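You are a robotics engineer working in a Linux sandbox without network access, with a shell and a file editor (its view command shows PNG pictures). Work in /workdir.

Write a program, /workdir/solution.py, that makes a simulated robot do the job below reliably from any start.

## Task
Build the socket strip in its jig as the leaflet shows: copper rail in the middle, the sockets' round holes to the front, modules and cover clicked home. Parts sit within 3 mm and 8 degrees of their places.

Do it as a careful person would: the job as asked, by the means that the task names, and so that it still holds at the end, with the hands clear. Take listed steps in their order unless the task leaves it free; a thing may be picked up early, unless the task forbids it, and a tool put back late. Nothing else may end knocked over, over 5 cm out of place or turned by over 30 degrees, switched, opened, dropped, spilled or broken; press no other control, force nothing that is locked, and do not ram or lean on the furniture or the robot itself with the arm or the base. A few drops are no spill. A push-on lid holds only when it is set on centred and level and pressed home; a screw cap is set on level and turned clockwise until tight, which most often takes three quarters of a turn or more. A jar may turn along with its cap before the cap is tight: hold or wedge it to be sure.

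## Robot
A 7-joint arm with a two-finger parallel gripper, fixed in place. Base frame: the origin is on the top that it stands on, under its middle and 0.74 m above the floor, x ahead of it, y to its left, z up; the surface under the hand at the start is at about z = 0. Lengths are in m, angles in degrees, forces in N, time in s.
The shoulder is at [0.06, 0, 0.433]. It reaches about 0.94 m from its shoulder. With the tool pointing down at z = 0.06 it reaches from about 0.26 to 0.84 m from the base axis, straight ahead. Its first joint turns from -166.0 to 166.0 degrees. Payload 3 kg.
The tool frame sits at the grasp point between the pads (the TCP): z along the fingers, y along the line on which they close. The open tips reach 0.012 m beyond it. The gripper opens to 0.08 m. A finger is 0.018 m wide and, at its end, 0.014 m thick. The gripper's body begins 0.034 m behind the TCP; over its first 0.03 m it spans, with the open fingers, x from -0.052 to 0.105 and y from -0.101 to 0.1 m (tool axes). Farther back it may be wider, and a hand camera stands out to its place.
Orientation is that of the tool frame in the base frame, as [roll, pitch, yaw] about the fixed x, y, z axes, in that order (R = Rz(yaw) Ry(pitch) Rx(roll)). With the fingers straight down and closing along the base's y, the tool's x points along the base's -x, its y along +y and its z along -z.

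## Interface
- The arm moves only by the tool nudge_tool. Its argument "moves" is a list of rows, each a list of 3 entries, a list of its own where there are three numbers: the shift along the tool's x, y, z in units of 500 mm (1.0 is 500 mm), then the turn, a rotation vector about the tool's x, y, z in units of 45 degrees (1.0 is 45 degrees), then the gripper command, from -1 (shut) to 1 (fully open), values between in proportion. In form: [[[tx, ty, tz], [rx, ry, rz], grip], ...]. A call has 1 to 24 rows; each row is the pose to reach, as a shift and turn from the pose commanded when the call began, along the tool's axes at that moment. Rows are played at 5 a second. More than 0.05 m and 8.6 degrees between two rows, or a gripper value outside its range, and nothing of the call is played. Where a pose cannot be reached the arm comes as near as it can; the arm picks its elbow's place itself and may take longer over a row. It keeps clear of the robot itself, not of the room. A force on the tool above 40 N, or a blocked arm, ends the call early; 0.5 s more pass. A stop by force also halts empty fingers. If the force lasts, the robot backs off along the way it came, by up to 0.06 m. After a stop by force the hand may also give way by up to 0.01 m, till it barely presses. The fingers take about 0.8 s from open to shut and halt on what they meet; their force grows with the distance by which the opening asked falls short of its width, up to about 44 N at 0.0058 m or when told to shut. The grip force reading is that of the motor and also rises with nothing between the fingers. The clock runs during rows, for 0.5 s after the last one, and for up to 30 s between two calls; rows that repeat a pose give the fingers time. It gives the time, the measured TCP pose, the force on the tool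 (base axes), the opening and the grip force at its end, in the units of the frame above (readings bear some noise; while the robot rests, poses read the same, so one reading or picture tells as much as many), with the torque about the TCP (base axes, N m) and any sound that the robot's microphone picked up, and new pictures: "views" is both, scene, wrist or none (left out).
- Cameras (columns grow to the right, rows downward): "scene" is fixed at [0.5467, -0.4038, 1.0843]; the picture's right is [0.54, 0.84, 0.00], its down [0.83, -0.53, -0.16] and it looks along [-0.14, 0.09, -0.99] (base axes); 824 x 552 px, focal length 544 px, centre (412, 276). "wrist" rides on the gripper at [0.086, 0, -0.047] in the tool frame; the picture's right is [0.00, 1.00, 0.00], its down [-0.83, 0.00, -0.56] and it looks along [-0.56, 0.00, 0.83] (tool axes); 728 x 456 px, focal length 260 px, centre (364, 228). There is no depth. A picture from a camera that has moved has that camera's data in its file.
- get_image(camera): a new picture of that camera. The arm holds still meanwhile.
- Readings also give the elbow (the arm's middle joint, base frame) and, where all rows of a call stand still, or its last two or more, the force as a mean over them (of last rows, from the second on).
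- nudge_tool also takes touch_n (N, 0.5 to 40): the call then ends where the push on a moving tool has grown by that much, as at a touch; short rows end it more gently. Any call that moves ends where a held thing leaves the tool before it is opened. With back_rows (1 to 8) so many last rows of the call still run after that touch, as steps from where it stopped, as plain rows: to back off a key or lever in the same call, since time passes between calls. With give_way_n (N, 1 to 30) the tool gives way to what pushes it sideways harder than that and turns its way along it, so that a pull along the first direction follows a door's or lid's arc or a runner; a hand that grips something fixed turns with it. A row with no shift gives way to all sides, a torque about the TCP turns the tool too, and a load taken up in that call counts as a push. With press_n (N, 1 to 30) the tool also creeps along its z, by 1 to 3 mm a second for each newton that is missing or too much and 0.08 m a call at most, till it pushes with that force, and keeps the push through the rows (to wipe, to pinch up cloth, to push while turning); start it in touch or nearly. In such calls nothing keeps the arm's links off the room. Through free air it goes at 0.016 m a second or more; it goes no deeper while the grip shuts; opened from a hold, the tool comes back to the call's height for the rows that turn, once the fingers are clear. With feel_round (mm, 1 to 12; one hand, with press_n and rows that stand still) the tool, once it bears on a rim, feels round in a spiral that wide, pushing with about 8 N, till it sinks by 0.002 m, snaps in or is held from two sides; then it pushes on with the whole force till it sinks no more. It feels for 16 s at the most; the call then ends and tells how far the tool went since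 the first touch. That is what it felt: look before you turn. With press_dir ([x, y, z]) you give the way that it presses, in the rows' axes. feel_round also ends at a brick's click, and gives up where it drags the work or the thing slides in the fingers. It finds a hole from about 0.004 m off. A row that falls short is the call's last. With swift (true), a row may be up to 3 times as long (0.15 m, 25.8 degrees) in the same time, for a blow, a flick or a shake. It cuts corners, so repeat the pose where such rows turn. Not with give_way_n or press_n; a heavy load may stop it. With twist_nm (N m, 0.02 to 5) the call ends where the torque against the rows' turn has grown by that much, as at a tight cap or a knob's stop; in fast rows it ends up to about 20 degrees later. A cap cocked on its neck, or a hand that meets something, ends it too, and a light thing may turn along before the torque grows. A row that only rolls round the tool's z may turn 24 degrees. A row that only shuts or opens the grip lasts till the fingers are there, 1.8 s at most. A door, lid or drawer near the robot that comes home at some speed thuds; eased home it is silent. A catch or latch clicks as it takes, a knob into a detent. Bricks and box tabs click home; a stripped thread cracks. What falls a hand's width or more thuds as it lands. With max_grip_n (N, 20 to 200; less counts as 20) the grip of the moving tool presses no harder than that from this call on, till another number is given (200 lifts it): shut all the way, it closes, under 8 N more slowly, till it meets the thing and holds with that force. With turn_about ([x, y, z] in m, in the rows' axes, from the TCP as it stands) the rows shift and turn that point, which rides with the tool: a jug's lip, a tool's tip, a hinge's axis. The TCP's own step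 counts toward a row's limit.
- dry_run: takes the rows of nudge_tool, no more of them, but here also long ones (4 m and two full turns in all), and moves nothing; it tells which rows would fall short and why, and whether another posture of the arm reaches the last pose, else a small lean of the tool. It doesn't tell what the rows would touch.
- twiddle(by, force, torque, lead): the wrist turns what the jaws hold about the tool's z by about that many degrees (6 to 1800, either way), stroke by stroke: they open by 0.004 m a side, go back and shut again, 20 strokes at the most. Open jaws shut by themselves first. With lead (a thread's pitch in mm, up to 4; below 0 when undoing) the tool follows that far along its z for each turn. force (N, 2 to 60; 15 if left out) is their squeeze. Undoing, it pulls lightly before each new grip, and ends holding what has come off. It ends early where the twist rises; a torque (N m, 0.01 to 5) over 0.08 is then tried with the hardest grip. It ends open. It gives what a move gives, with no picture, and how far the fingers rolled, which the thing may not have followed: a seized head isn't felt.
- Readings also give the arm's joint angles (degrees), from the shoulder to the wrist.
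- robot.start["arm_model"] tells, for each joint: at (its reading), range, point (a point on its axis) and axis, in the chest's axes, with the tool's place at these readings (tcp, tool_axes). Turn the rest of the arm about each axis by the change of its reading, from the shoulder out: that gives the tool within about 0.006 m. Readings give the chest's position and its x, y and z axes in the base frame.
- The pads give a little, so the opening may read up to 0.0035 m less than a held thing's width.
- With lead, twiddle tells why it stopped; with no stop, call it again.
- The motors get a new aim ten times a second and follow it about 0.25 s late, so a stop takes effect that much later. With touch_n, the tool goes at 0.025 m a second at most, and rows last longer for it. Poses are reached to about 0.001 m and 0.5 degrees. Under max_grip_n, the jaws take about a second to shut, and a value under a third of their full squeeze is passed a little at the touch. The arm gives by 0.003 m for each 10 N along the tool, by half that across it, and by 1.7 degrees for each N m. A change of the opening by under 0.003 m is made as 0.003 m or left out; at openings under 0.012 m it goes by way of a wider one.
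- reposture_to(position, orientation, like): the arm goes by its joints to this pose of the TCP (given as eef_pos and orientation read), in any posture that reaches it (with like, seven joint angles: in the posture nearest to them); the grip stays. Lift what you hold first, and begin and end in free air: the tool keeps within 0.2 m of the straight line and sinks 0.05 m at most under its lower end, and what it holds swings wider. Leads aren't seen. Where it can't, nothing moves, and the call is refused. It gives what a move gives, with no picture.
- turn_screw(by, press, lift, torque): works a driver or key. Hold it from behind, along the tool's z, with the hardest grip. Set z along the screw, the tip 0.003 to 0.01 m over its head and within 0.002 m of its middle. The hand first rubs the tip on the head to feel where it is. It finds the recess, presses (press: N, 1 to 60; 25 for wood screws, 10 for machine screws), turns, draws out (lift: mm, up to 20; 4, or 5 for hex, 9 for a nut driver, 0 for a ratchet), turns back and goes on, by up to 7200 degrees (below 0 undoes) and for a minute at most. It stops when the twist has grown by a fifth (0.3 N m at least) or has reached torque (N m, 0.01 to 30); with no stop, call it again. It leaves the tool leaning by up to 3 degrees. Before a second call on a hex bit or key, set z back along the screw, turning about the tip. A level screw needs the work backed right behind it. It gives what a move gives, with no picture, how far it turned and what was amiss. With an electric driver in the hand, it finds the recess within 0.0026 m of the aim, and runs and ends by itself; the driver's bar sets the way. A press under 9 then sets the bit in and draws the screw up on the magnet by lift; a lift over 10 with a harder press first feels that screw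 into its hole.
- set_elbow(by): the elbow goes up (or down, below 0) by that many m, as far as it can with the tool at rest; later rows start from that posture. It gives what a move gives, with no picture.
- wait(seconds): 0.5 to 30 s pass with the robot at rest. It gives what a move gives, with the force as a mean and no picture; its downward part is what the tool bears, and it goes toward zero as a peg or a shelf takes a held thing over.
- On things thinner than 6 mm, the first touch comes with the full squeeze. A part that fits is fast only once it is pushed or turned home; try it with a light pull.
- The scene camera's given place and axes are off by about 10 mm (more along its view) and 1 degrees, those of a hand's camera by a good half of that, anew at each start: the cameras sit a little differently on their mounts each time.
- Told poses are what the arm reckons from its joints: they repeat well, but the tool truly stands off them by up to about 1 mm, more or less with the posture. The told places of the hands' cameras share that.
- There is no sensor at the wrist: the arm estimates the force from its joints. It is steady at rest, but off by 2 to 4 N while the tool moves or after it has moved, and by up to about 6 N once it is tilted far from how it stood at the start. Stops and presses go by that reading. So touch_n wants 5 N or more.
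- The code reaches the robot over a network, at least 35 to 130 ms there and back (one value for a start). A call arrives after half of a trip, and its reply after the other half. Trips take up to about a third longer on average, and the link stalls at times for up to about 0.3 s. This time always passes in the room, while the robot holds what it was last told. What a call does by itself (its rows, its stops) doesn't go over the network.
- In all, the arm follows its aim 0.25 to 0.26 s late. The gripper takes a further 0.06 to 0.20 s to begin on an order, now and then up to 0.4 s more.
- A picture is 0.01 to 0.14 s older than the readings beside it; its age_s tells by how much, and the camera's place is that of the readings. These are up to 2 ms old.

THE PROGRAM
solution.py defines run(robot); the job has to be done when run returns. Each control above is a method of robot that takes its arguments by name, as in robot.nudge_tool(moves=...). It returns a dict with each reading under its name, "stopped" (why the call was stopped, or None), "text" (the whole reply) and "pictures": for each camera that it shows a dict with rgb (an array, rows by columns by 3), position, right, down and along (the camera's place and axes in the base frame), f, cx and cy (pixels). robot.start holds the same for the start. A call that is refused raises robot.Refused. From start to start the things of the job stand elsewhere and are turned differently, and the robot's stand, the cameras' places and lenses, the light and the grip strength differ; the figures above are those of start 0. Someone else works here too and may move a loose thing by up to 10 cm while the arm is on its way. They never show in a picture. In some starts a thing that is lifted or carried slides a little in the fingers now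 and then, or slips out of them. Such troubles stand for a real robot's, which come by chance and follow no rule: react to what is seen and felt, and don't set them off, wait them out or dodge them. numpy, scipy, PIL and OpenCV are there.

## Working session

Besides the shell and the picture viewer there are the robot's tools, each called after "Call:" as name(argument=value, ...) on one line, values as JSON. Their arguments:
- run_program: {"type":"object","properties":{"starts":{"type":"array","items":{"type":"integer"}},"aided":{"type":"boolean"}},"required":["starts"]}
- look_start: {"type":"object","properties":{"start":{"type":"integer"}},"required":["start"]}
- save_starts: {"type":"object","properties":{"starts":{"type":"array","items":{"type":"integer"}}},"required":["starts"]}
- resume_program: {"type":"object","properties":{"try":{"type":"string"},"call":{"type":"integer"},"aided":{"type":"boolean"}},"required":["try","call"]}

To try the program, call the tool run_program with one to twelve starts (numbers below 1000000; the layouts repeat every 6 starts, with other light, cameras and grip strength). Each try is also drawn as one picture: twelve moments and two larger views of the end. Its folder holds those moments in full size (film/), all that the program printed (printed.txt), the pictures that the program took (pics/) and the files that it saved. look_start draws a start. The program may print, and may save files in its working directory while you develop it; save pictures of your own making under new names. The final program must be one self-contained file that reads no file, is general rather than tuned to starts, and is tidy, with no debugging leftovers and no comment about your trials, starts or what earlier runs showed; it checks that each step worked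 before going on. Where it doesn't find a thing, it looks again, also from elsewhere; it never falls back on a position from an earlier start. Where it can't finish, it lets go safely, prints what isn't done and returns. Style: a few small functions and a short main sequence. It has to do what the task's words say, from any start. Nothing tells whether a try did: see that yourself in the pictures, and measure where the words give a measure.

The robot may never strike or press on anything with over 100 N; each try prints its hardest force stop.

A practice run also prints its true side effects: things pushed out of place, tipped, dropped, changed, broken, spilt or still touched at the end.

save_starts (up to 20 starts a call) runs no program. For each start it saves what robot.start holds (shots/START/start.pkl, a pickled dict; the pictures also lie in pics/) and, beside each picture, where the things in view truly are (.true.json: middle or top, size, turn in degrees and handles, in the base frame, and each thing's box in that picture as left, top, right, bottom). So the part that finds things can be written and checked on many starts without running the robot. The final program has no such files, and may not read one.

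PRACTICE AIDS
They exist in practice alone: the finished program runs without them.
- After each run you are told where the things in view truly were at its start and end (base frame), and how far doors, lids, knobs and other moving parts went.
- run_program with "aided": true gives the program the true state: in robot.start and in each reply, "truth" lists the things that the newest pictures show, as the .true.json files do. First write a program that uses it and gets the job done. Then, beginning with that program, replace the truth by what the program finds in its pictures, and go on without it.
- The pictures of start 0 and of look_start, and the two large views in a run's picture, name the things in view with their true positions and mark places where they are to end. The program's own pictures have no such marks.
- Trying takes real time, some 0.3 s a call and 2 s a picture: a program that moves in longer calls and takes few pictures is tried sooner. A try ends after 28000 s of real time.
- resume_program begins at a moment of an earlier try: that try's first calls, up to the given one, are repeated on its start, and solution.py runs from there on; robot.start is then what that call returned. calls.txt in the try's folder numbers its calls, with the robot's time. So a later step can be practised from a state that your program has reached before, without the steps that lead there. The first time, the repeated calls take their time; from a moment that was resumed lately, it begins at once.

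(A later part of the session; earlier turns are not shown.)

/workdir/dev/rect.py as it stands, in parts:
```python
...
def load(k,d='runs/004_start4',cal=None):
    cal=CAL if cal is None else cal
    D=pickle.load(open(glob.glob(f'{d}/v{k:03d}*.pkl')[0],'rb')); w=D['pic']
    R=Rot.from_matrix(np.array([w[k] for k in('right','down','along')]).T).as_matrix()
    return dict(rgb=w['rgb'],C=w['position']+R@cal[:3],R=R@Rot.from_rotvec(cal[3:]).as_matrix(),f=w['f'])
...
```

Call:
run_program(starts=[140,151,152,153,154,155,156,157,158,159,160,161])

```text
start 140: the program ran to its end; ended at 606 s after 438 calls; force stops 0; side effects: none; picture: runs/071_start140/film.png
truly, at the start (base frame, m): bottom shell middle [0.176, -0.364, 0.007], turned 2.0 degrees; brass rail middle [0.4, -0.13, 0.013], turned 0.0 degrees; copper rail middle [0.4, -0.1, 0.013], turned 0.0 degrees; brass rail middle [0.4, -0.16, 0.013], turned 0.0 degrees; cord boot middle [0.754, -0.121, 0.014], turned -6.0 degrees; socket module middle [0.13, -0.247, 0.018], turned -6.0 degrees; socket module middle [0.04, -0.205, 0.018], turned 8.0 degrees; socket module middle [0.256, -0.1, 0.018], turned 31.0 degrees; socket module middle [0.145, -0.152, 0.018], turned -6.0 degrees; switch module middle [0.684, -0.141, 0.019], turned 24.0 degrees; breaker module middle [0.759, -0.294, 0.02], turned 18.0 degrees; charger module middle [0.543, -0.143, 0.018], turned -8.0 degrees; surge module middle [0.658, -0.206, 0.018], turned -10.0 degrees; strip cover middle [0.609, -0.356, 0.016], turned 0.0 degrees; leaflet middle [0.421, 0.053, 0.133], turned 1.0 degrees
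truly, at the end (base frame, m): bottom shell middle [0.409, -0.25, 0.015], turned 0.0 degrees; cord boot middle [0.235, -0.251, 0.026], turned 0.0 degrees; socket module middle [0.365, -0.25, 0.03], turned 0.0 degrees; socket module middle [0.457, -0.25, 0.03], turned 0.0 degrees; socket module middle [0.412, -0.25, 0.03], turned 0.0 degrees; socket module middle [0.504, -0.25, 0.03], turned 0.0 degrees; switch module middle [0.274, -0.25, 0.031], turned 0.0 degrees; breaker module middle [0.301, -0.25, 0.032], turned 0.0 degrees; charger module middle [0.548, -0.249, 0.03], turned 0.0 degrees; surge module middle [0.324, -0.25, 0.03], turned 0.0 degrees; strip cover middle [0.401, -0.25, 0.032], turned 0.0 degrees; leaflet middle [0.421, 0.053, 0.133], turned 1.0 degrees
boot: it didn't go in
boot: it didn't go in
boot: it didn't go in

start 151: the program ran to its end; ended at 630 s after 419 calls; force stops 0; side effects: none; picture: runs/071_start151/film.png
truly, at the start (base frame, m): bottom shell middle [0.3, -0.685, 0.007], turned 91.0 degrees; brass rail middle [0.08, -0.45, 0.013], turned 90.0 degrees; copper rail middle [0.05, -0.45, 0.013], turned 90.0 degrees; brass rail middle [0.11, -0.45, 0.013], turned 90.0 degrees; cord boot middle [0.133, -0.191, 0.014], turned 115.0 degrees; socket module middle [0.179, -0.705, 0.018], turned 91.0 degrees; socket module middle [0.201, -0.776, 0.018], turned 92.0 degrees; socket module middle [0.043, -0.643, 0.018], turned 67.0 degrees; socket module middle [0.112, -0.792, 0.018], turned 72.0 degrees; switch module middle [0.212, -0.14, 0.019], turned 114.0 degrees; breaker module middle [0.278, -0.236, 0.02], turned 60.0 degrees; charger module middle [-0.004, -0.37, 0.018], turned 107.0 degrees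; surge module middle [0.03, -0.22, 0.018], turned 95.0 degrees; strip cover middle [0.343, -0.268, 0.016], turned 90.0 degrees; leaflet middle [-0.159, -0.505, 0.133], turned 87.0 degrees
truly, at the end (base frame, m): bottom shell middle [0.2, -0.442, 0.015], turned 90.0 degrees; cord boot middle [0.2, -0.616, 0.026], turned 90.0 degrees; socket module middle [0.2, -0.395, 0.03], turned 90.0 degrees; socket module middle [0.2, -0.44, 0.03], turned 90.0 degrees; socket module middle [0.2, -0.348, 0.03], turned 89.0 degrees; socket module middle [0.2, -0.487, 0.03], turned 90.0 degrees; switch module middle [0.2, -0.577, 0.031], turned 90.0 degrees; breaker module middle [0.2, -0.55, 0.032], turned 90.0 degrees; charger module middle [0.2, -0.303, 0.03], turned 90.0 degrees; surge module middle [0.2, -0.527, 0.03], turned 89.0 degrees; strip cover middle [0.2, -0.451, 0.032], turned 90.0 degrees; leaflet middle [-0.159, -0.505, 0.133], turned 87.0 degrees

start 152: the program ran to its end; ended at 582 s after 420 calls; force stops 0; side effects: none; picture: runs/071_start152/film.png
truly, at the start (base frame, m): bottom shell middle [0.176, -0.364, 0.007], turned 2.0 degrees; brass rail middle [0.4, -0.13, 0.013], turned 0.0 degrees; copper rail middle [0.4, -0.1, 0.013], turned 0.0 degrees; brass rail middle [0.4, -0.16, 0.013], turned 0.0 degrees; cord boot middle [0.754, -0.121, 0.014], turned -6.0 degrees; socket module middle [0.13, -0.247, 0.018], turned -6.0 degrees; socket module middle [0.04, -0.205, 0.018], turned 8.0 degrees; socket module middle [0.256, -0.1, 0.018], turned 31.0 degrees; socket module middle [0.145, -0.152, 0.018], turned -6.0 degrees; switch module middle [0.684, -0.141, 0.019], turned 24.0 degrees; breaker module middle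 [0.759, -0.294, 0.02], turned 18.0 degrees; charger module middle [0.543, -0.143, 0.018], turned -8.0 degrees; surge module middle [0.658, -0.206, 0.018], turned -10.0 degrees; strip cover middle [0.609, -0.356, 0.016], turned 0.0 degrees
truly, at the end (base frame, m): bottom shell middle [0.409, -0.25, 0.015], turned 0.0 degrees; cord boot middle [0.235, -0.25, 0.026], turned 0.0 degrees; socket module middle [0.365, -0.25, 0.03], turned 0.0 degrees; socket module middle [0.458, -0.25, 0.03], turned 0.0 degrees; socket module middle [0.412, -0.25, 0.03], turned 0.0 degrees; socket module middle [0.503, -0.25, 0.03], turned 0.0 degrees; switch module middle [0.274, -0.25, 0.031], turned 0.0 degrees; breaker module middle [0.301, -0.25, 0.032], turned 0.0 degrees; charger module middle [0.548, -0.25, 0.03], turned 0.0 degrees; surge module middle [0.324, -0.25, 0.03], turned 0.0 degrees; strip cover middle [0.401, -0.25, 0.032], turned 0.0 degrees; leaflet middle [0.421, 0.053, 0.133], turned 1.0 degrees
socket: it didn't go in
charger: it didn't go in

start 153: the program ran to its end; ended at 575 s after 394 calls; force stops 0; side effects: none; picture: runs/071_start153/film.png
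truly, at the start (base frame, m): bottom shell middle [0.299, -0.324, 0.007], turned 3.0 degrees; brass rail middle [0.45, -0.08, 0.013], turned 0.0 degrees; copper rail middle [0.45, -0.05, 0.013], turned 0.0 degrees; brass rail middle [0.45, -0.11, 0.013], turned 0.0 degrees; cord boot middle [0.753, -0.107, 0.014], turned -20.0 degrees; socket module middle [0.176, -0.239, 0.018], turned -9.0 degrees; socket module middle [0.057, -0.269, 0.018], turned 16.0 degrees; socket module middle [0.25, -0.034, 0.018], turned 13.0 degrees; socket module middle [0.185, -0.089, 0.018], turned 4.0 degrees; switch module middle [0.736, -0.212, 0.019], turned -3.0 degrees; breaker module middle [0.788, -0.229, 0.02], turned -24.0 degrees; charger module middle [0.585, -0.096, 0.018], turned 35.0 degrees; surge module middle [0.659, -0.109, 0.018], turned 14.0 degrees; strip cover middle [0.704, -0.315, 0.016], turned 4.0 degrees
truly, at the end (base frame, m): bottom shell middle [0.458, -0.2, 0.015], turned 0.0 degrees; socket module middle [0.46, -0.2, 0.03], turned 0.0 degrees; socket module middle [0.414, -0.2, 0.03], turned 0.0 degrees; socket module middle [0.507, -0.2, 0.03], turned 0.0 degrees; socket module middle [0.553, -0.2, 0.03], turned 0.0 degrees; breaker module middle [0.35, -0.2, 0.032], turned 0.0 degrees; charger module middle [0.597, -0.2, 0.03], turned 0.0 degrees; surge module middle [0.373, -0.2, 0.03], turned 0.0 degrees; strip cover middle [0.45, -0.2, 0.032], turned 0.0 degrees; leaflet middle [0.514, 0.086, 0.133], turned 1.0 degrees

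start 154: the program ran to its end; ended at 606 s after 432 calls; force stops 0; side effects: none; picture: runs/071_start154/film.png
truly, at the start (base frame, m): bottom shell middle [0.27, -0.302, 0.007], turned -7.0 degrees; brass rail middle [0.45, -0.08, 0.013], turned 0.0 degrees; copper rail middle [0.45, -0.05, 0.013], turned 0.0 degrees; brass rail middle [0.45, -0.11, 0.013], turned 0.0 degrees; cord boot middle [0.792, -0.144, 0.014], turned -26.0 degrees; socket module middle [0.188, -0.172, 0.018], turned -6.0 degrees; socket module middle [0.263, -0.073, 0.018], turned 0.0 degrees; socket module middle [0.192, -0.013, 0.018], turned 29.0 degrees; switch module middle [0.718, -0.191, 0.019], turned 8.0 degrees; breaker module middle [0.719, -0.134, 0.02], turned 15.0 degrees; charger module middle [0.659, -0.081, 0.018], turned -24.0 degrees; surge module middle [0.726, -0.069, 0.018], turned -30.0 degrees; strip cover middle [0.706, -0.313, 0.016], turned 8.0 degrees
truly, at the end (base frame, m): bottom shell middle [0.458, -0.2, 0.015], turned 0.0 degrees; cord boot middle [0.284, -0.201, 0.026], turned 0.0 degrees; socket module middle [0.461, -0.2, 0.03], turned 0.0 degrees; socket module middle [0.507, -0.2, 0.03], turned 0.0 degrees; socket module middle [0.415, -0.2, 0.03], turned 0.0 degrees; socket module middle [0.553, -0.2, 0.03], turned 0.0 degrees; switch module middle [0.323, -0.2, 0.031], turned 0.0 degrees; breaker module middle [0.35, -0.2, 0.032], turned 0.0 degrees; charger module middle [0.597, -0.2, 0.03], turned 0.0 degrees; surge module middle [0.373, -0.2, 0.03], turned 0.0 degrees; strip cover middle [0.45, -0.2, 0.032], turned 0.0 degrees; leaflet middle [0.494, 0.119, 0.133], turned -16.0 degrees
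socket: it didn't go in

start 155: the program ran to its end; ended at 646 s after 426 calls; force stops 0; side effects: none; picture: runs/071_start155/film.png
truly, at the start (base frame, m): bottom shell middle [0.247, -0.371, 0.007], turned 8.0 degrees; brass rail middle [0.4, -0.13, 0.013], turned 0.0 degrees; copper rail middle [0.4, -0.1, 0.013], turned 0.0 degrees; brass rail middle [0.4, -0.16, 0.013], turned 0.0 degrees; cord boot middle [0.704, -0.178, 0.014], turned 43.0 degrees; socket module middle [0.147, -0.232, 0.018], turned 31.0 degrees; socket module middle [0.01, -0.209, 0.018], turned -38.0 degrees; socket module middle [0.225, -0.058, 0.018], turned 7.0 degrees; socket module middle [0.209, -0.126, 0.018], turned 2.0 degrees; switch module middle [0.654, -0.3, 0.019], turned 3.0 degrees; breaker module middle [0.701, -0.245, 0.02], turned 8.0 degrees; charger module middle [0.619, -0.114, 0.018], turned 13.0 degrees; surge module middle [0.623, -0.198, 0.018], turned -3.0 degrees; strip cover middle [0.633, -0.378, 0.016], turned 5.0 degrees
truly, at the end (base frame, m): bottom shell middle [0.409, -0.25, 0.015], turned 0.0 degrees; cord boot middle [0.235, -0.251, 0.026], turned 0.0 degrees; socket module middle [0.365, -0.25, 0.03], turned 0.0 degrees; socket module middle [0.411, -0.25, 0.03], turned 0.0 degrees; socket module middle [0.504, -0.25, 0.03], turned 0.0 degrees; socket module middle [0.458, -0.25, 0.03], turned 0.0 degrees; switch module middle [0.274, -0.25, 0.031], turned 0.0 degrees; breaker module middle [0.301, -0.25, 0.032], turned 0.0 degrees; charger module middle [0.548, -0.25, 0.03], turned 0.0 degrees; surge module middle [0.324, -0.25, 0.03], turned 0.0 degrees; strip cover middle [0.401, -0.25, 0.032], turned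 0.0 degrees; leaflet middle [0.477, 0.042, 0.133], turned 1.0 degrees

start 156: the program ran to its end; ended at 568 s after 384 calls; force stops 0; side effects: none; picture: runs/071_start156/film.png
truly, at the start (base frame, m): bottom shell middle [0.293, -0.337, 0.007], turned -3.0 degrees; brass rail middle [0.452, -0.079, 0.013], turned 0.0 degrees; copper rail middle [0.45, -0.05, 0.013], turned 0.0 degrees; brass rail middle [0.44, -0.109, 0.013], turned 0.0 degrees; cord boot middle [0.761, -0.023, 0.014], turned 35.0 degrees; socket module middle [0.2, -0.252, 0.018], turned 13.0 degrees; socket module middle [0.05, -0.295, 0.018], turned -15.0 degrees; socket module middle [0.263, -0.102, 0.018], turned -14.0 degrees; socket module middle [0.117, -0.185, 0.018], turned 15.0 degrees; switch module middle [0.701, -0.204, 0.019], turned 0.0 degrees; breaker module middle [0.801, -0.166, 0.02], turned -24.0 degrees; charger module middle [0.561, -0.002, 0.018], turned 4.0 degrees; surge module middle [0.731, -0.147, 0.018], turned -11.0 degrees; strip cover middle [0.696, -0.313, 0.016], turned 6.0 degrees; leaflet middle [0.543, 0.142, 0.133], turned 1.0 degrees
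truly, at the end (base frame, m): bottom shell middle [0.458, -0.2, 0.015], turned 0.0 degrees; cord boot middle [0.283, -0.2, 0.026], turned 0.0 degrees; socket module middle [0.461, -0.2, 0.03], turned 0.0 degrees; socket module middle [0.415, -0.2, 0.03], turned 0.0 degrees; socket module middle [0.507, -0.2, 0.03], turned 0.0 degrees; socket module middle [0.553, -0.2, 0.03], turned 0.0 degrees; switch module middle [0.323, -0.2, 0.031], turned 0.0 degrees; breaker module middle [0.35, -0.2, 0.032], turned 0.0 degrees; charger module middle [0.597, -0.2, 0.03], turned 0.0 degrees; surge module middle [0.373, -0.2, 0.03], turned 0.0 degrees; strip cover middle [0.45, -0.2, 0.032], turned 0.0 degrees; leaflet middle [0.543, 0.142, 0.133], turned 1.0 degrees

start 157: the program ran to its end; ended at 639 s after 415 calls; force stops 0; side effects: none; picture: runs/071_start157/film.png
truly, at the start (base frame, m): bottom shell middle [0.3, -0.684, 0.007], turned 91.0 degrees; brass rail middle [0.08, -0.45, 0.013], turned 90.0 degrees; copper rail middle [0.05, -0.45, 0.013], turned 90.0 degrees; brass rail middle [0.11, -0.45, 0.013], turned 90.0 degrees; cord boot middle [0.133, -0.191, 0.014], turned 115.0 degrees; socket module middle [0.179, -0.705, 0.018], turned 91.0 degrees; socket module middle [0.201, -0.776, 0.018], turned 92.0 degrees; socket module middle [0.044, -0.643, 0.018], turned 67.0 degrees; socket module middle [0.112, -0.792, 0.018], turned 72.0 degrees; switch module middle [0.212, -0.14, 0.019], turned 114.0 degrees; breaker module middle [0.278, -0.236, 0.02], turned 60.0 degrees; charger module middle [-0.004, -0.37, 0.018], turned 107.0 degrees; surge module middle [0.03, -0.22, 0.018], turned 95.0 degrees; strip cover middle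 [0.343, -0.267, 0.016], turned 90.0 degrees; leaflet middle [-0.159, -0.505, 0.133], turned 87.0 degrees
truly, at the end (base frame, m): bottom shell middle [0.2, -0.442, 0.015], turned 90.0 degrees; cord boot middle [0.2, -0.617, 0.026], turned 90.0 degrees; socket module middle [0.2, -0.394, 0.03], turned 90.0 degrees; socket module middle [0.2, -0.441, 0.03], turned 90.0 degrees; socket module middle [0.2, -0.349, 0.03], turned 90.0 degrees; socket module middle [0.2, -0.487, 0.03], turned 90.0 degrees; switch module middle [0.2, -0.577, 0.031], turned 90.0 degrees; breaker module middle [0.2, -0.55, 0.032], turned 90.0 degrees; charger module middle [0.2, -0.303, 0.03], turned 90.0 degrees; surge module middle [0.2, -0.527, 0.03], turned 90.0 degrees; strip cover middle [0.2, -0.451, 0.032], turned 90.0 degrees; leaflet middle [-0.159, -0.505, 0.133], turned 87.0 degrees

start 158: the program ran to its end; ended at 608 s after 419 calls; force stops 0; side effects: none; picture: runs/071_start158/film.png
truly, at the start (base frame, m): bottom shell middle [0.176, -0.364, 0.007], turned 2.0 degrees; brass rail middle [0.4, -0.13, 0.013], turned 0.0 degrees; copper rail middle [0.4, -0.1, 0.013], turned 0.0 degrees; brass rail middle [0.4, -0.16, 0.013], turned 0.0 degrees; cord boot middle [0.754, -0.121, 0.014], turned -6.0 degrees; socket module middle [0.13, -0.247, 0.018], turned -6.0 degrees; socket module middle [0.04, -0.205, 0.018], turned 8.0 degrees; socket module middle [0.256, -0.1, 0.018], turned 31.0 degrees; socket module middle [0.145, -0.152, 0.018], turned -6.0 degrees; switch module middle [0.684, -0.141, 0.019], turned 24.0 degrees; breaker module middle [0.759, -0.294, 0.02], turned 18.0 degrees; charger module middle [0.543, -0.143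, 0.018], turned -8.0 degrees; surge module middle [0.658, -0.206, 0.018], turned -10.0 degrees; strip cover middle [0.609, -0.356, 0.016], turned 0.0 degrees; leaflet middle [0.421, 0.053, 0.133], turned 1.0 degrees
truly, at the end (base frame, m): bottom shell middle [0.409, -0.249, 0.015], turned 0.0 degrees; cord boot middle [0.235, -0.249, 0.026], turned 0.0 degrees; socket module middle [0.365, -0.249, 0.03], turned 0.0 degrees; socket module middle [0.458, -0.249, 0.03], turned 0.0 degrees; socket module middle [0.411, -0.249, 0.03], turned 0.0 degrees; socket module middle [0.504, -0.249, 0.03], turned 0.0 degrees; switch module middle [0.274, -0.249, 0.031], turned 0.0 degrees; breaker module middle [0.301, -0.249, 0.032], turned 0.0 degrees; charger module middle [0.548, -0.249, 0.03], turned 0.0 degrees; surge module middle [0.324, -0.249, 0.03], turned 0.0 degrees; strip cover middle [0.401, -0.249, 0.032], turned 0.0 degrees; leaflet middle [0.421, 0.053, 0.133], turned 1.0 degrees
socket: it didn't go in

start 159: the simulator could not run this start; take another

start 160: the program ran to its end; ended at 655 s after 431 calls; force stops 0; side effects: none; picture: runs/071_start160/film.png
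truly, at the start (base frame, m): bottom shell middle [0.27, -0.302, 0.007], turned -7.0 degrees; brass rail middle [0.45, -0.08, 0.013], turned 0.0 degrees; copper rail middle [0.45, -0.05, 0.013], turned 0.0 degrees; brass rail middle [0.45, -0.11, 0.013], turned 0.0 degrees; cord boot middle [0.792, -0.144, 0.014], turned -26.0 degrees; socket module middle [0.188, -0.172, 0.018], turned -6.0 degrees; socket module middle [0.062, -0.205, 0.018], turned 24.0 degrees; socket module middle [0.263, -0.073, 0.018], turned 0.0 degrees; socket module middle [0.192, -0.013, 0.018], turned 29.0 degrees; switch module middle [0.718, -0.191, 0.019], turned 8.0 degrees; breaker module middle [0.719, -0.134, 0.02], turned 15.0 degrees; charger module middle [0.659, -0.081, 0.018], turned -24.0 degrees; surge module middle [0.726, -0.069, 0.018], turned -30.0 degrees; strip cover middle [0.706, -0.313, 0.016], turned 8.0 degrees
truly, at the end (base frame, m): bottom shell middle [0.459, -0.2, 0.015], turned 0.0 degrees; cord boot middle [0.284, -0.2, 0.026], turned -1.0 degrees; socket module middle [0.461, -0.2, 0.03], turned 0.0 degrees; socket module middle [0.507, -0.2, 0.03], turned 0.0 degrees; socket module middle [0.415, -0.2, 0.03], turned 0.0 degrees; socket module middle [0.553, -0.2, 0.03], turned 0.0 degrees; switch module middle [0.324, -0.2, 0.031], turned 0.0 degrees; breaker module middle [0.351, -0.2, 0.032], turned 0.0 degrees; charger module middle [0.598, -0.2, 0.03], turned 0.0 degrees; surge module middle [0.374, -0.2, 0.03], turned 0.0 degrees; strip cover middle [0.45, -0.2, 0.032], turned 0.0 degrees; leaflet middle [0.494, 0.119, 0.133], turned -16.0 degrees
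socket: the fingers are empty

start 161: the program ran to its end; ended at 706 s after 449 calls; force stops 0; side effects: none; picture: runs/071_start161/film.png
truly, at the start (base frame, m): bottom shell middle [0.247, -0.371, 0.007], turned 8.0 degrees; brass rail middle [0.4, -0.13, 0.013], turned 0.0 degrees; copper rail middle [0.4, -0.1, 0.013], turned 0.0 degrees; brass rail middle [0.4, -0.16, 0.013], turned 0.0 degrees; cord boot middle [0.704, -0.178, 0.014], turned 43.0 degrees; socket module middle [0.147, -0.232, 0.018], turned 31.0 degrees; socket module middle [0.01, -0.209, 0.018], turned -38.0 degrees; socket module middle [0.225, -0.058, 0.018], turned 7.0 degrees; socket module middle [0.209, -0.126, 0.018], turned 2.0 degrees; switch module middle [0.654, -0.3, 0.019], turned 3.0 degrees; breaker module middle [0.701, -0.245, 0.02], turned 8.0 degrees; charger module middle [0.619, -0.114, 0.018], turned 13.0 degrees; surge module middle [0.623, -0.198, 0.018], turned -3.0 degrees; strip cover middle [0.633, -0.378, 0.016], turned 5.0 degrees
truly, at the end (base frame, m): bottom shell middle [0.408, -0.249, 0.015], turned 0.0 degrees; cord boot middle [0.234, -0.249, 0.026], turned -1.0 degrees; socket module middle [0.364, -0.249, 0.03], turned 0.0 degrees; socket module middle [0.41, -0.249, 0.03], turned 0.0 degrees; socket module middle [0.503, -0.249, 0.03], turned 0.0 degrees; socket module middle [0.456, -0.249, 0.03], turned 0.0 degrees; switch module middle [0.273, -0.249, 0.031], turned 0.0 degrees; breaker module middle [0.3, -0.249, 0.032], turned 0.0 degrees; charger module middle [0.547, -0.249, 0.03], turned 0.0 degrees; surge module middle [0.323, -0.249, 0.03], turned 0.0 degrees; strip cover middle [0.4, -0.249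, 0.032], turned 0.0 degrees; leaflet middle [0.477, 0.042, 0.133], turned 1.0 degrees
socket: the fingers are empty
```

```bash
cd /workdir; python - <<'E'
import cv2,numpy as np,glob,json
S=[140,151,152,153,154,155,156,157,158,160,161]
def warm(im):
    h=cv2.cvtColor(im,cv2.COLOR_BGR2HSV)[20:300,300:430]
    return (((h[...,0]<28)&(h[...,1]>130)).sum(), ((h[...,0]>95)&(h[...,0]<120)&(h[...,1]>110)).sum())
rails=[];ends=[]
for s in S:
    F=sorted(glob.glob(f'runs/071_start{s}/pics/*_wrist.png'))
    jig={0:(.45,-.2),3:(.45,-.2),4:(.45,-.2),2:(.4,-.25),5:(.4,-.25),1:(.2,-.45)}[s%6]
    last=None
    for f in F[13:]:
        J=json.load(open(f[:-3]+'json')); p=J['position']; k=0 if s%6==1 else 1
        if abs(p[k]-jig[k])<.012 and p[2]<.15:
            im=cv2.imread(f); h=cv2.cvtColor(im,cv2.COLOR_BGR2HSV)[150:,250:480]
            if ((h[...,0]>95)&(h[...,0]<120)&(h[...,1]>120)).sum()>1500: break
            last=im
    a=last[0:400,215:515].copy(); cv2.putText(a,str(s),(3,18),0,.6,(0,255,255),2); rails.append(cv2.resize(a,None,fx=.8,fy=.8))
    b=cv2.imread(F[-1])[0:400,215:515].copy(); cv2.putText(b,str(s),(3,18),0,.6,(0,255,255),2); ends.append(cv2.resize(b,None,fx=.8,fy=.8))
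pad=[np.zeros_like(rails[0])]
cv2.imwrite('/tmp/m.png',np.vstack([np.hstack(r) for r in (rails[:6],rails[6:]+pad,ends[:6],ends[6:]+pad)]))
E
```

```text
(no output)
```

View /tmp/m.png

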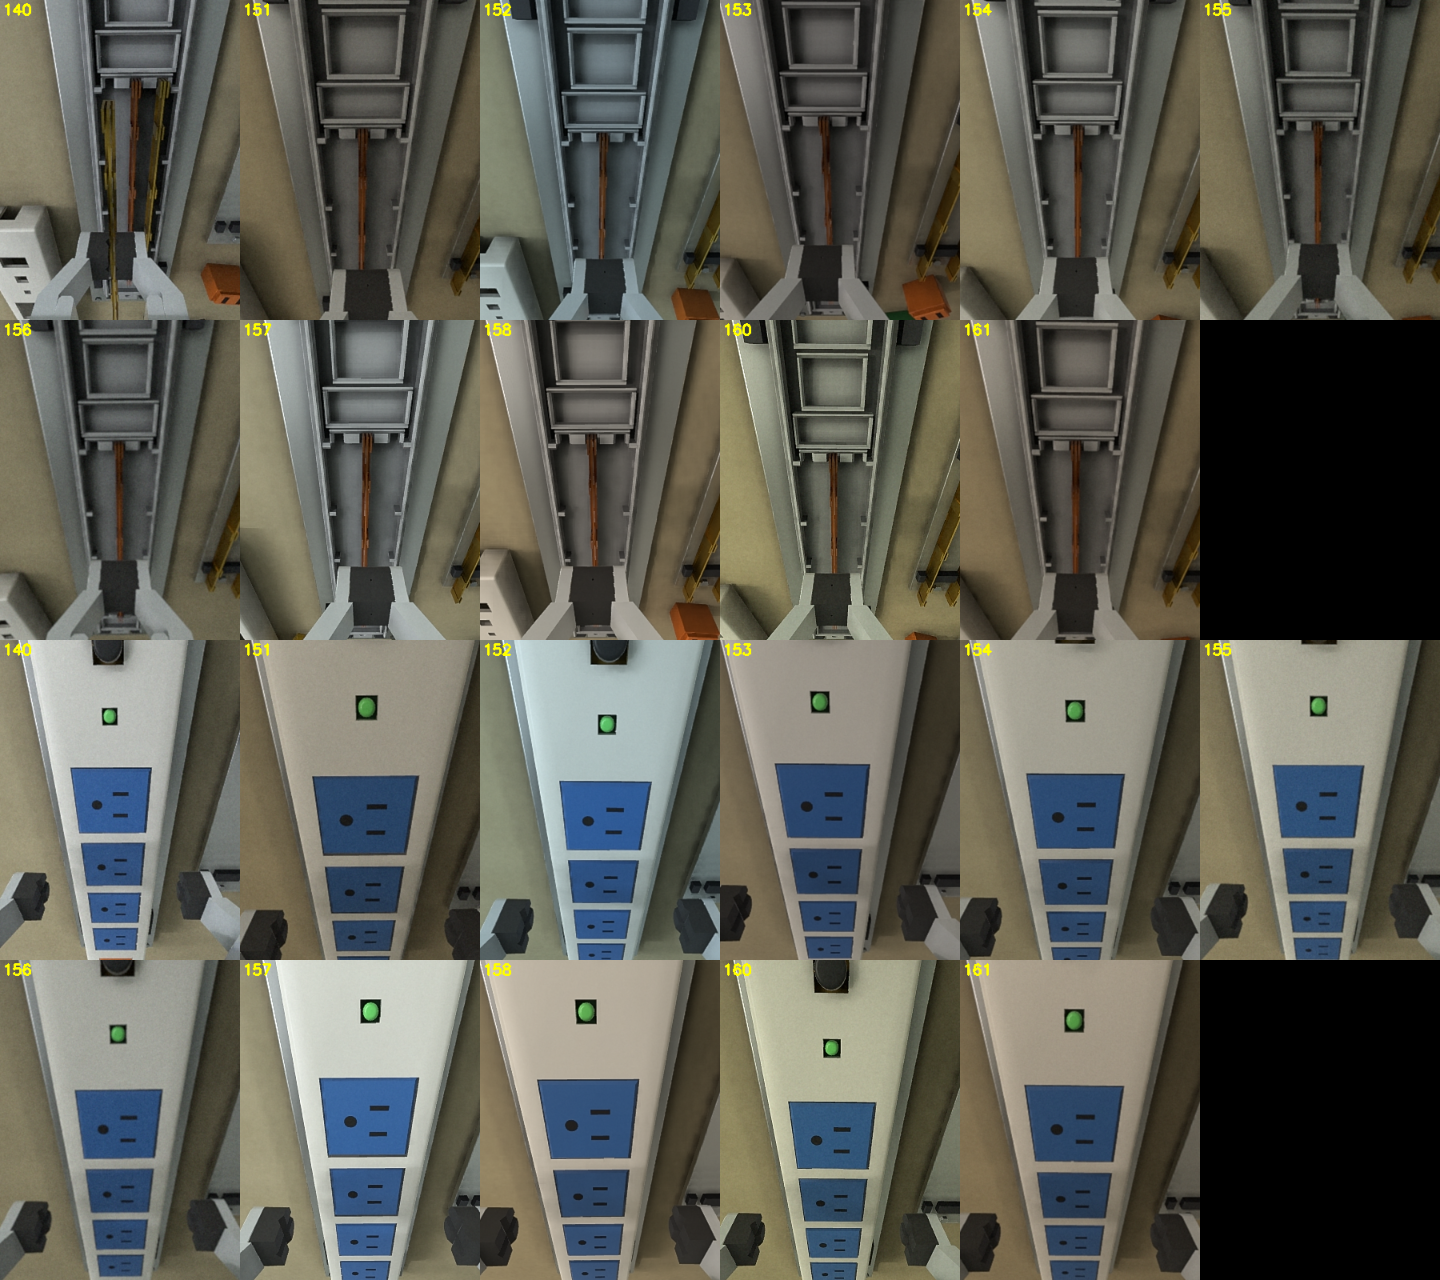

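View /workdir/runs/071_start153/film.png

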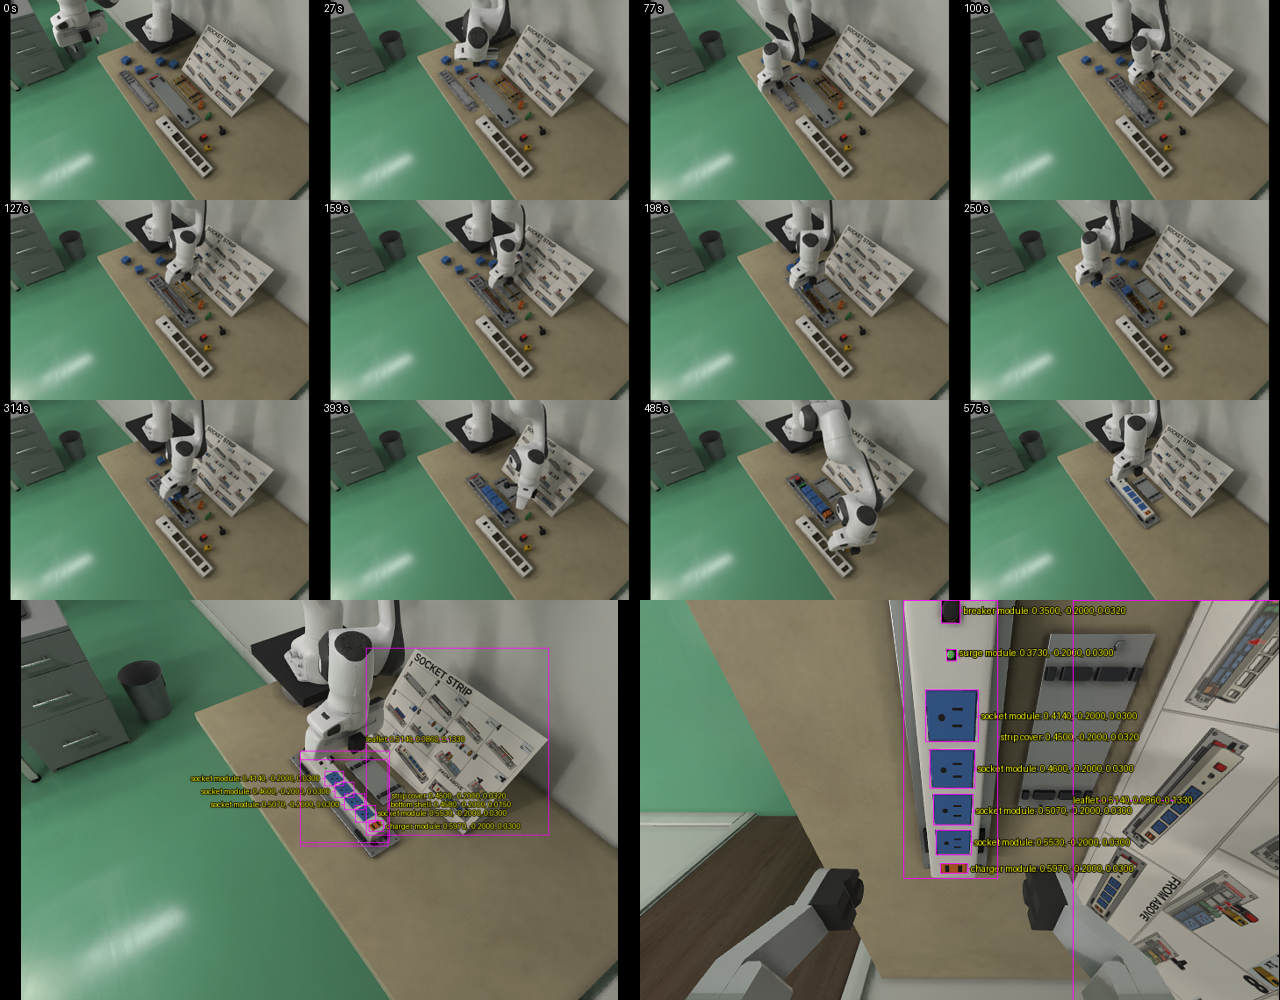

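```bash
cd /workdir && cmp solution.py /tmp/solution_069.py && echo same && wc -l solution.py && ls runs | tail -12 && ls runs/071_start153/pics | grep png | tail -14 && tail -30 runs/071_start153/printed.txt; grep -nE "open\(|pickle|imwrite|truth|\.save\(" solution.py
```

```text
same
1607 solution.py
068_start140
071_start140
071_start151
071_start152
071_start153
071_start154
071_start155
071_start156
071_start157
071_start158
071_start160
071_start161
328_wrist.png
336_wrist.png
340_wrist.png
348_wrist.png
359_wrist.png
364_wrist.png
375_wrist.png
386_wrist.png
392_wrist.png
403_wrist.png
413_wrist.png
417_wrist.png
425_wrist.png
436_wrist.png
```

```bash
cd /workdir && ls runs/071_start153 runs/071_start153/film; wc -c runs/071_start153/printed.txt; tail -5 runs/071_start153/calls.txt | cut -c1-200; python3 - <<'E'
from PIL import Image, ImageDraw
import glob
fs=sorted(glob.glob('/workdir/runs/071_start153/pics/*_wrist.png'))[-12:]
W,H=728,456
m=Image.new('RGB',(W*3,H*4))
for i,f in enumerate(fs):
    im=Image.open(f).convert('RGB'); ImageDraw.Draw(im).text((6,6),f.split('/')[-1],fill=(255,0,0))
    m.paste(im,((i%3)*W,(i//3)*H))
m.save('/tmp/last153.png')
E
```

```text
runs/071_start153:
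calls.txt
film
film.png
pics
printed.txt
solution.py

runs/071_start153/film:
00_0s.png
01_27s.png
02_77s.png
03_100s.png
04_127s.png
05_159s.png
06_198s.png
07_250s.png
08_314s.png
09_393s.png
10_485s.png
11_575s.png
0 runs/071_start153/printed.txt
390 570.6 s nudge_tool
391 572.7 s nudge_tool
392 573.9 s nudge_tool
393 574.0 s get_image
394 575.4 s nudge_tool
```

View /tmp/last153.png

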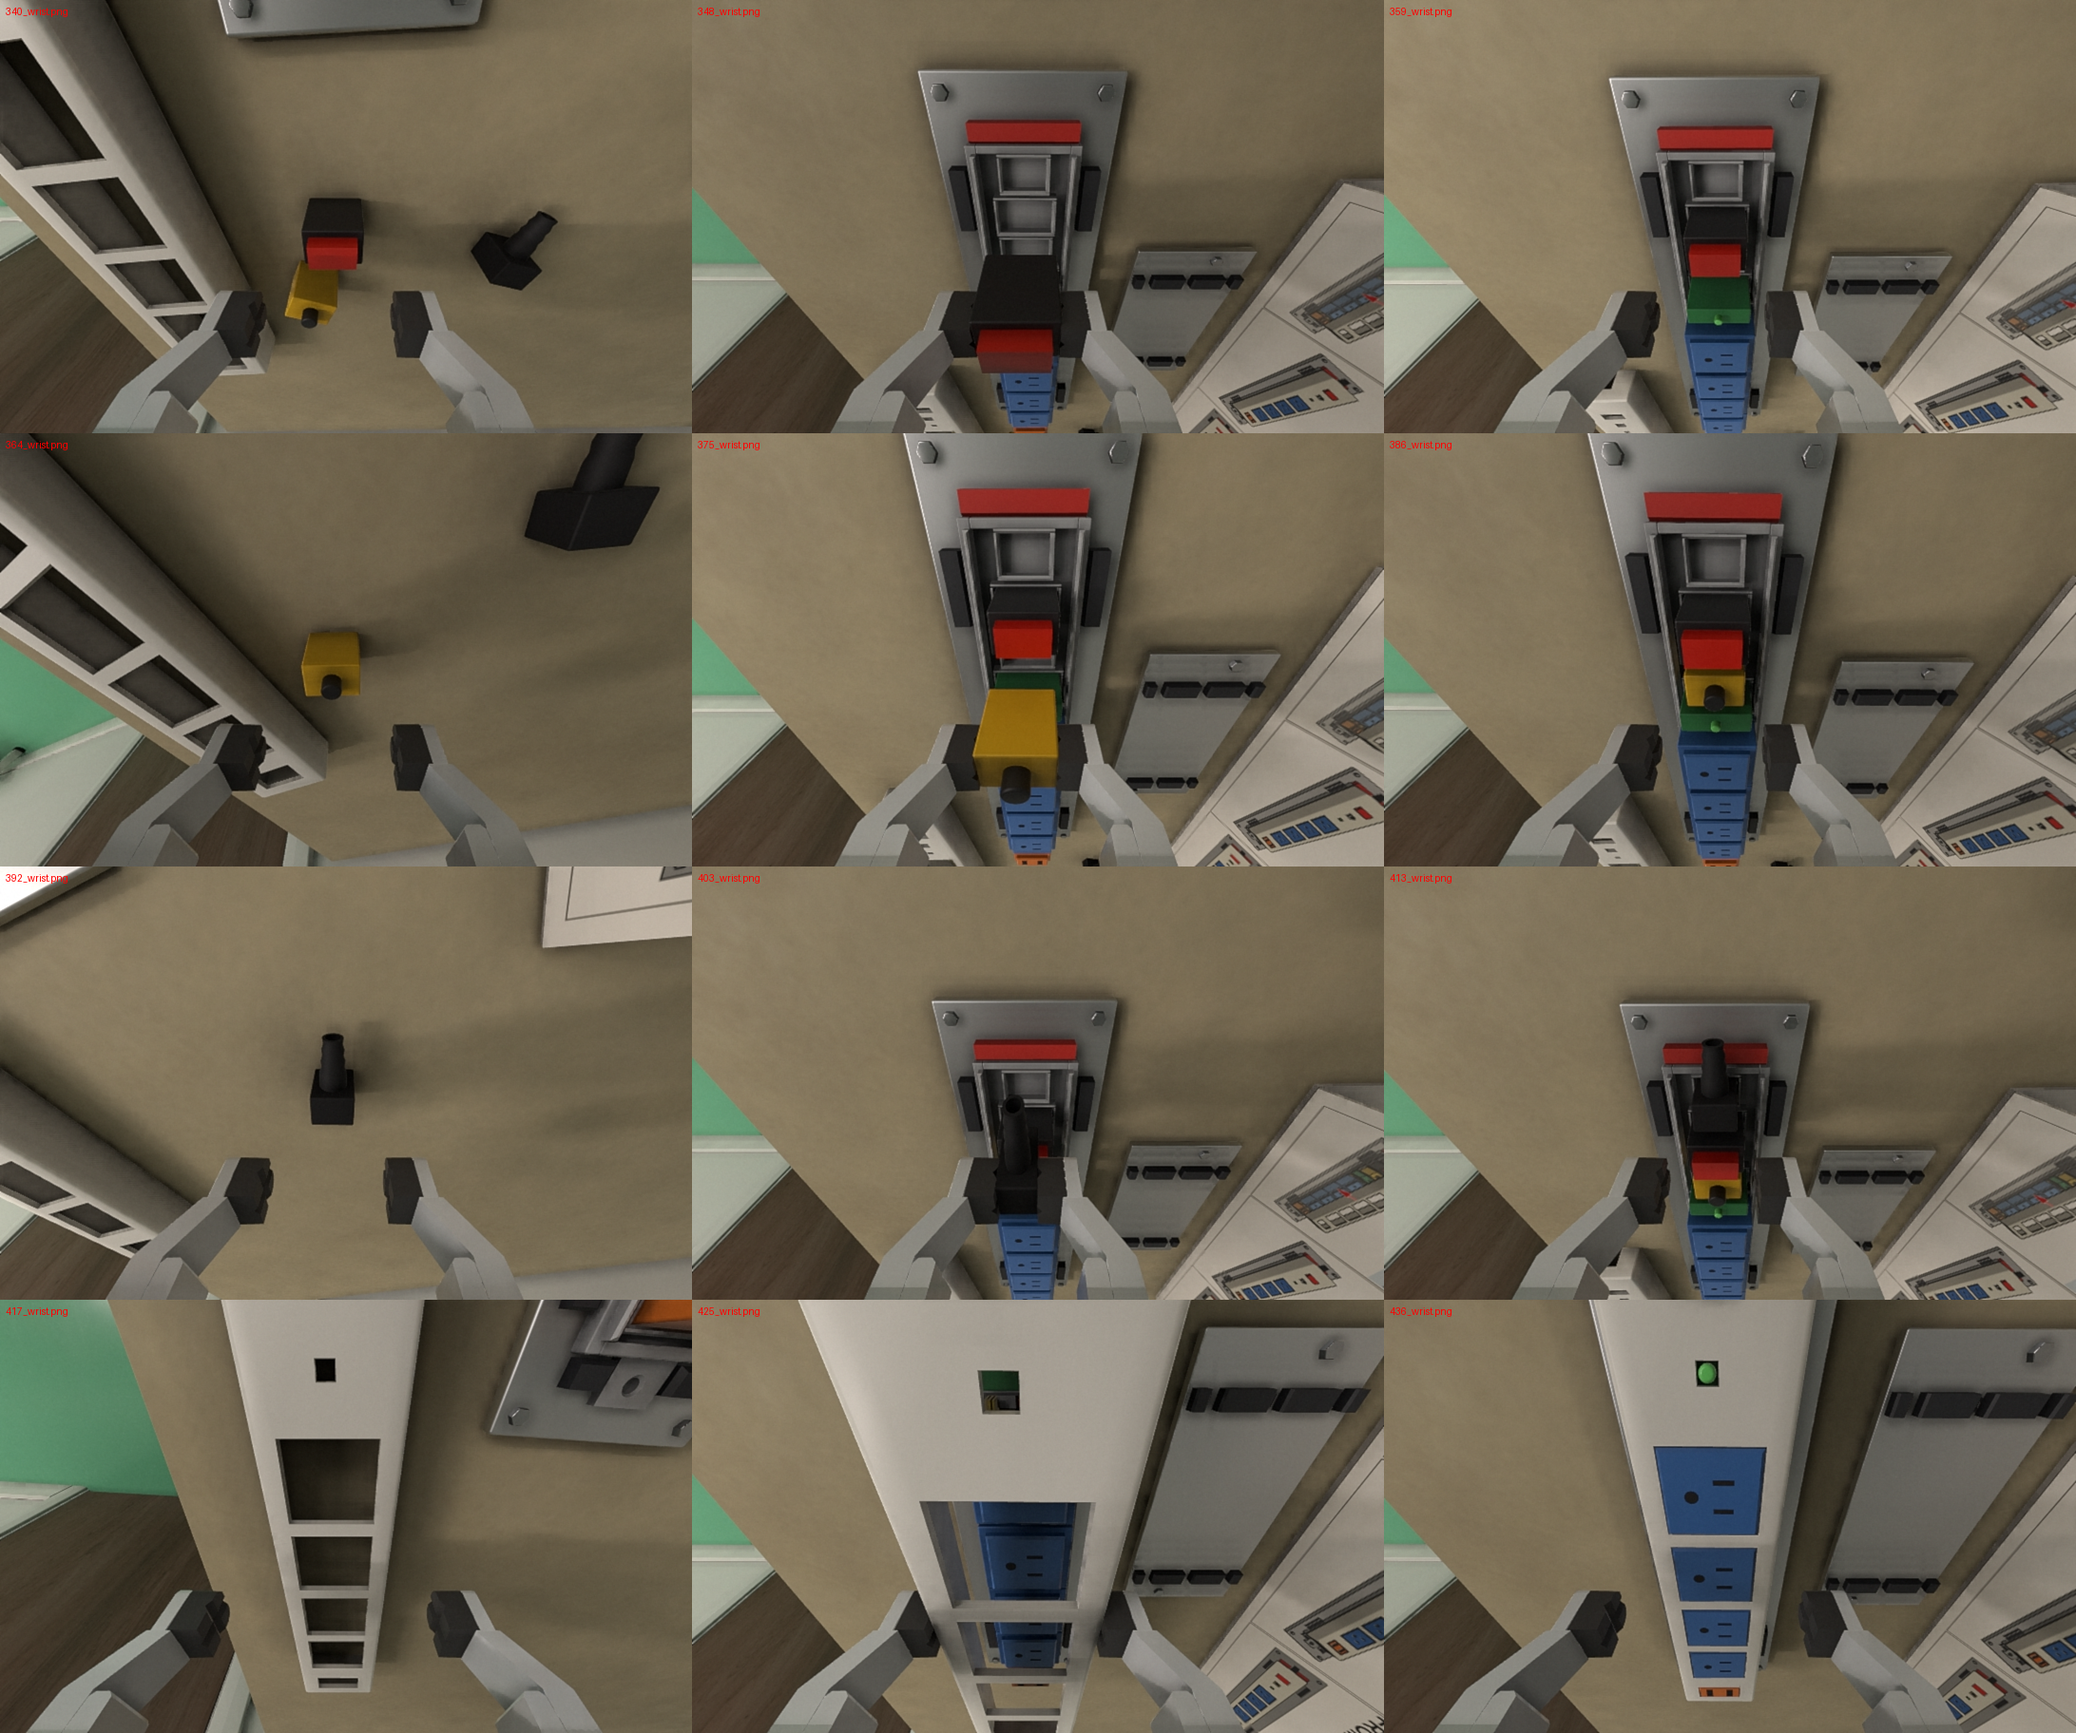

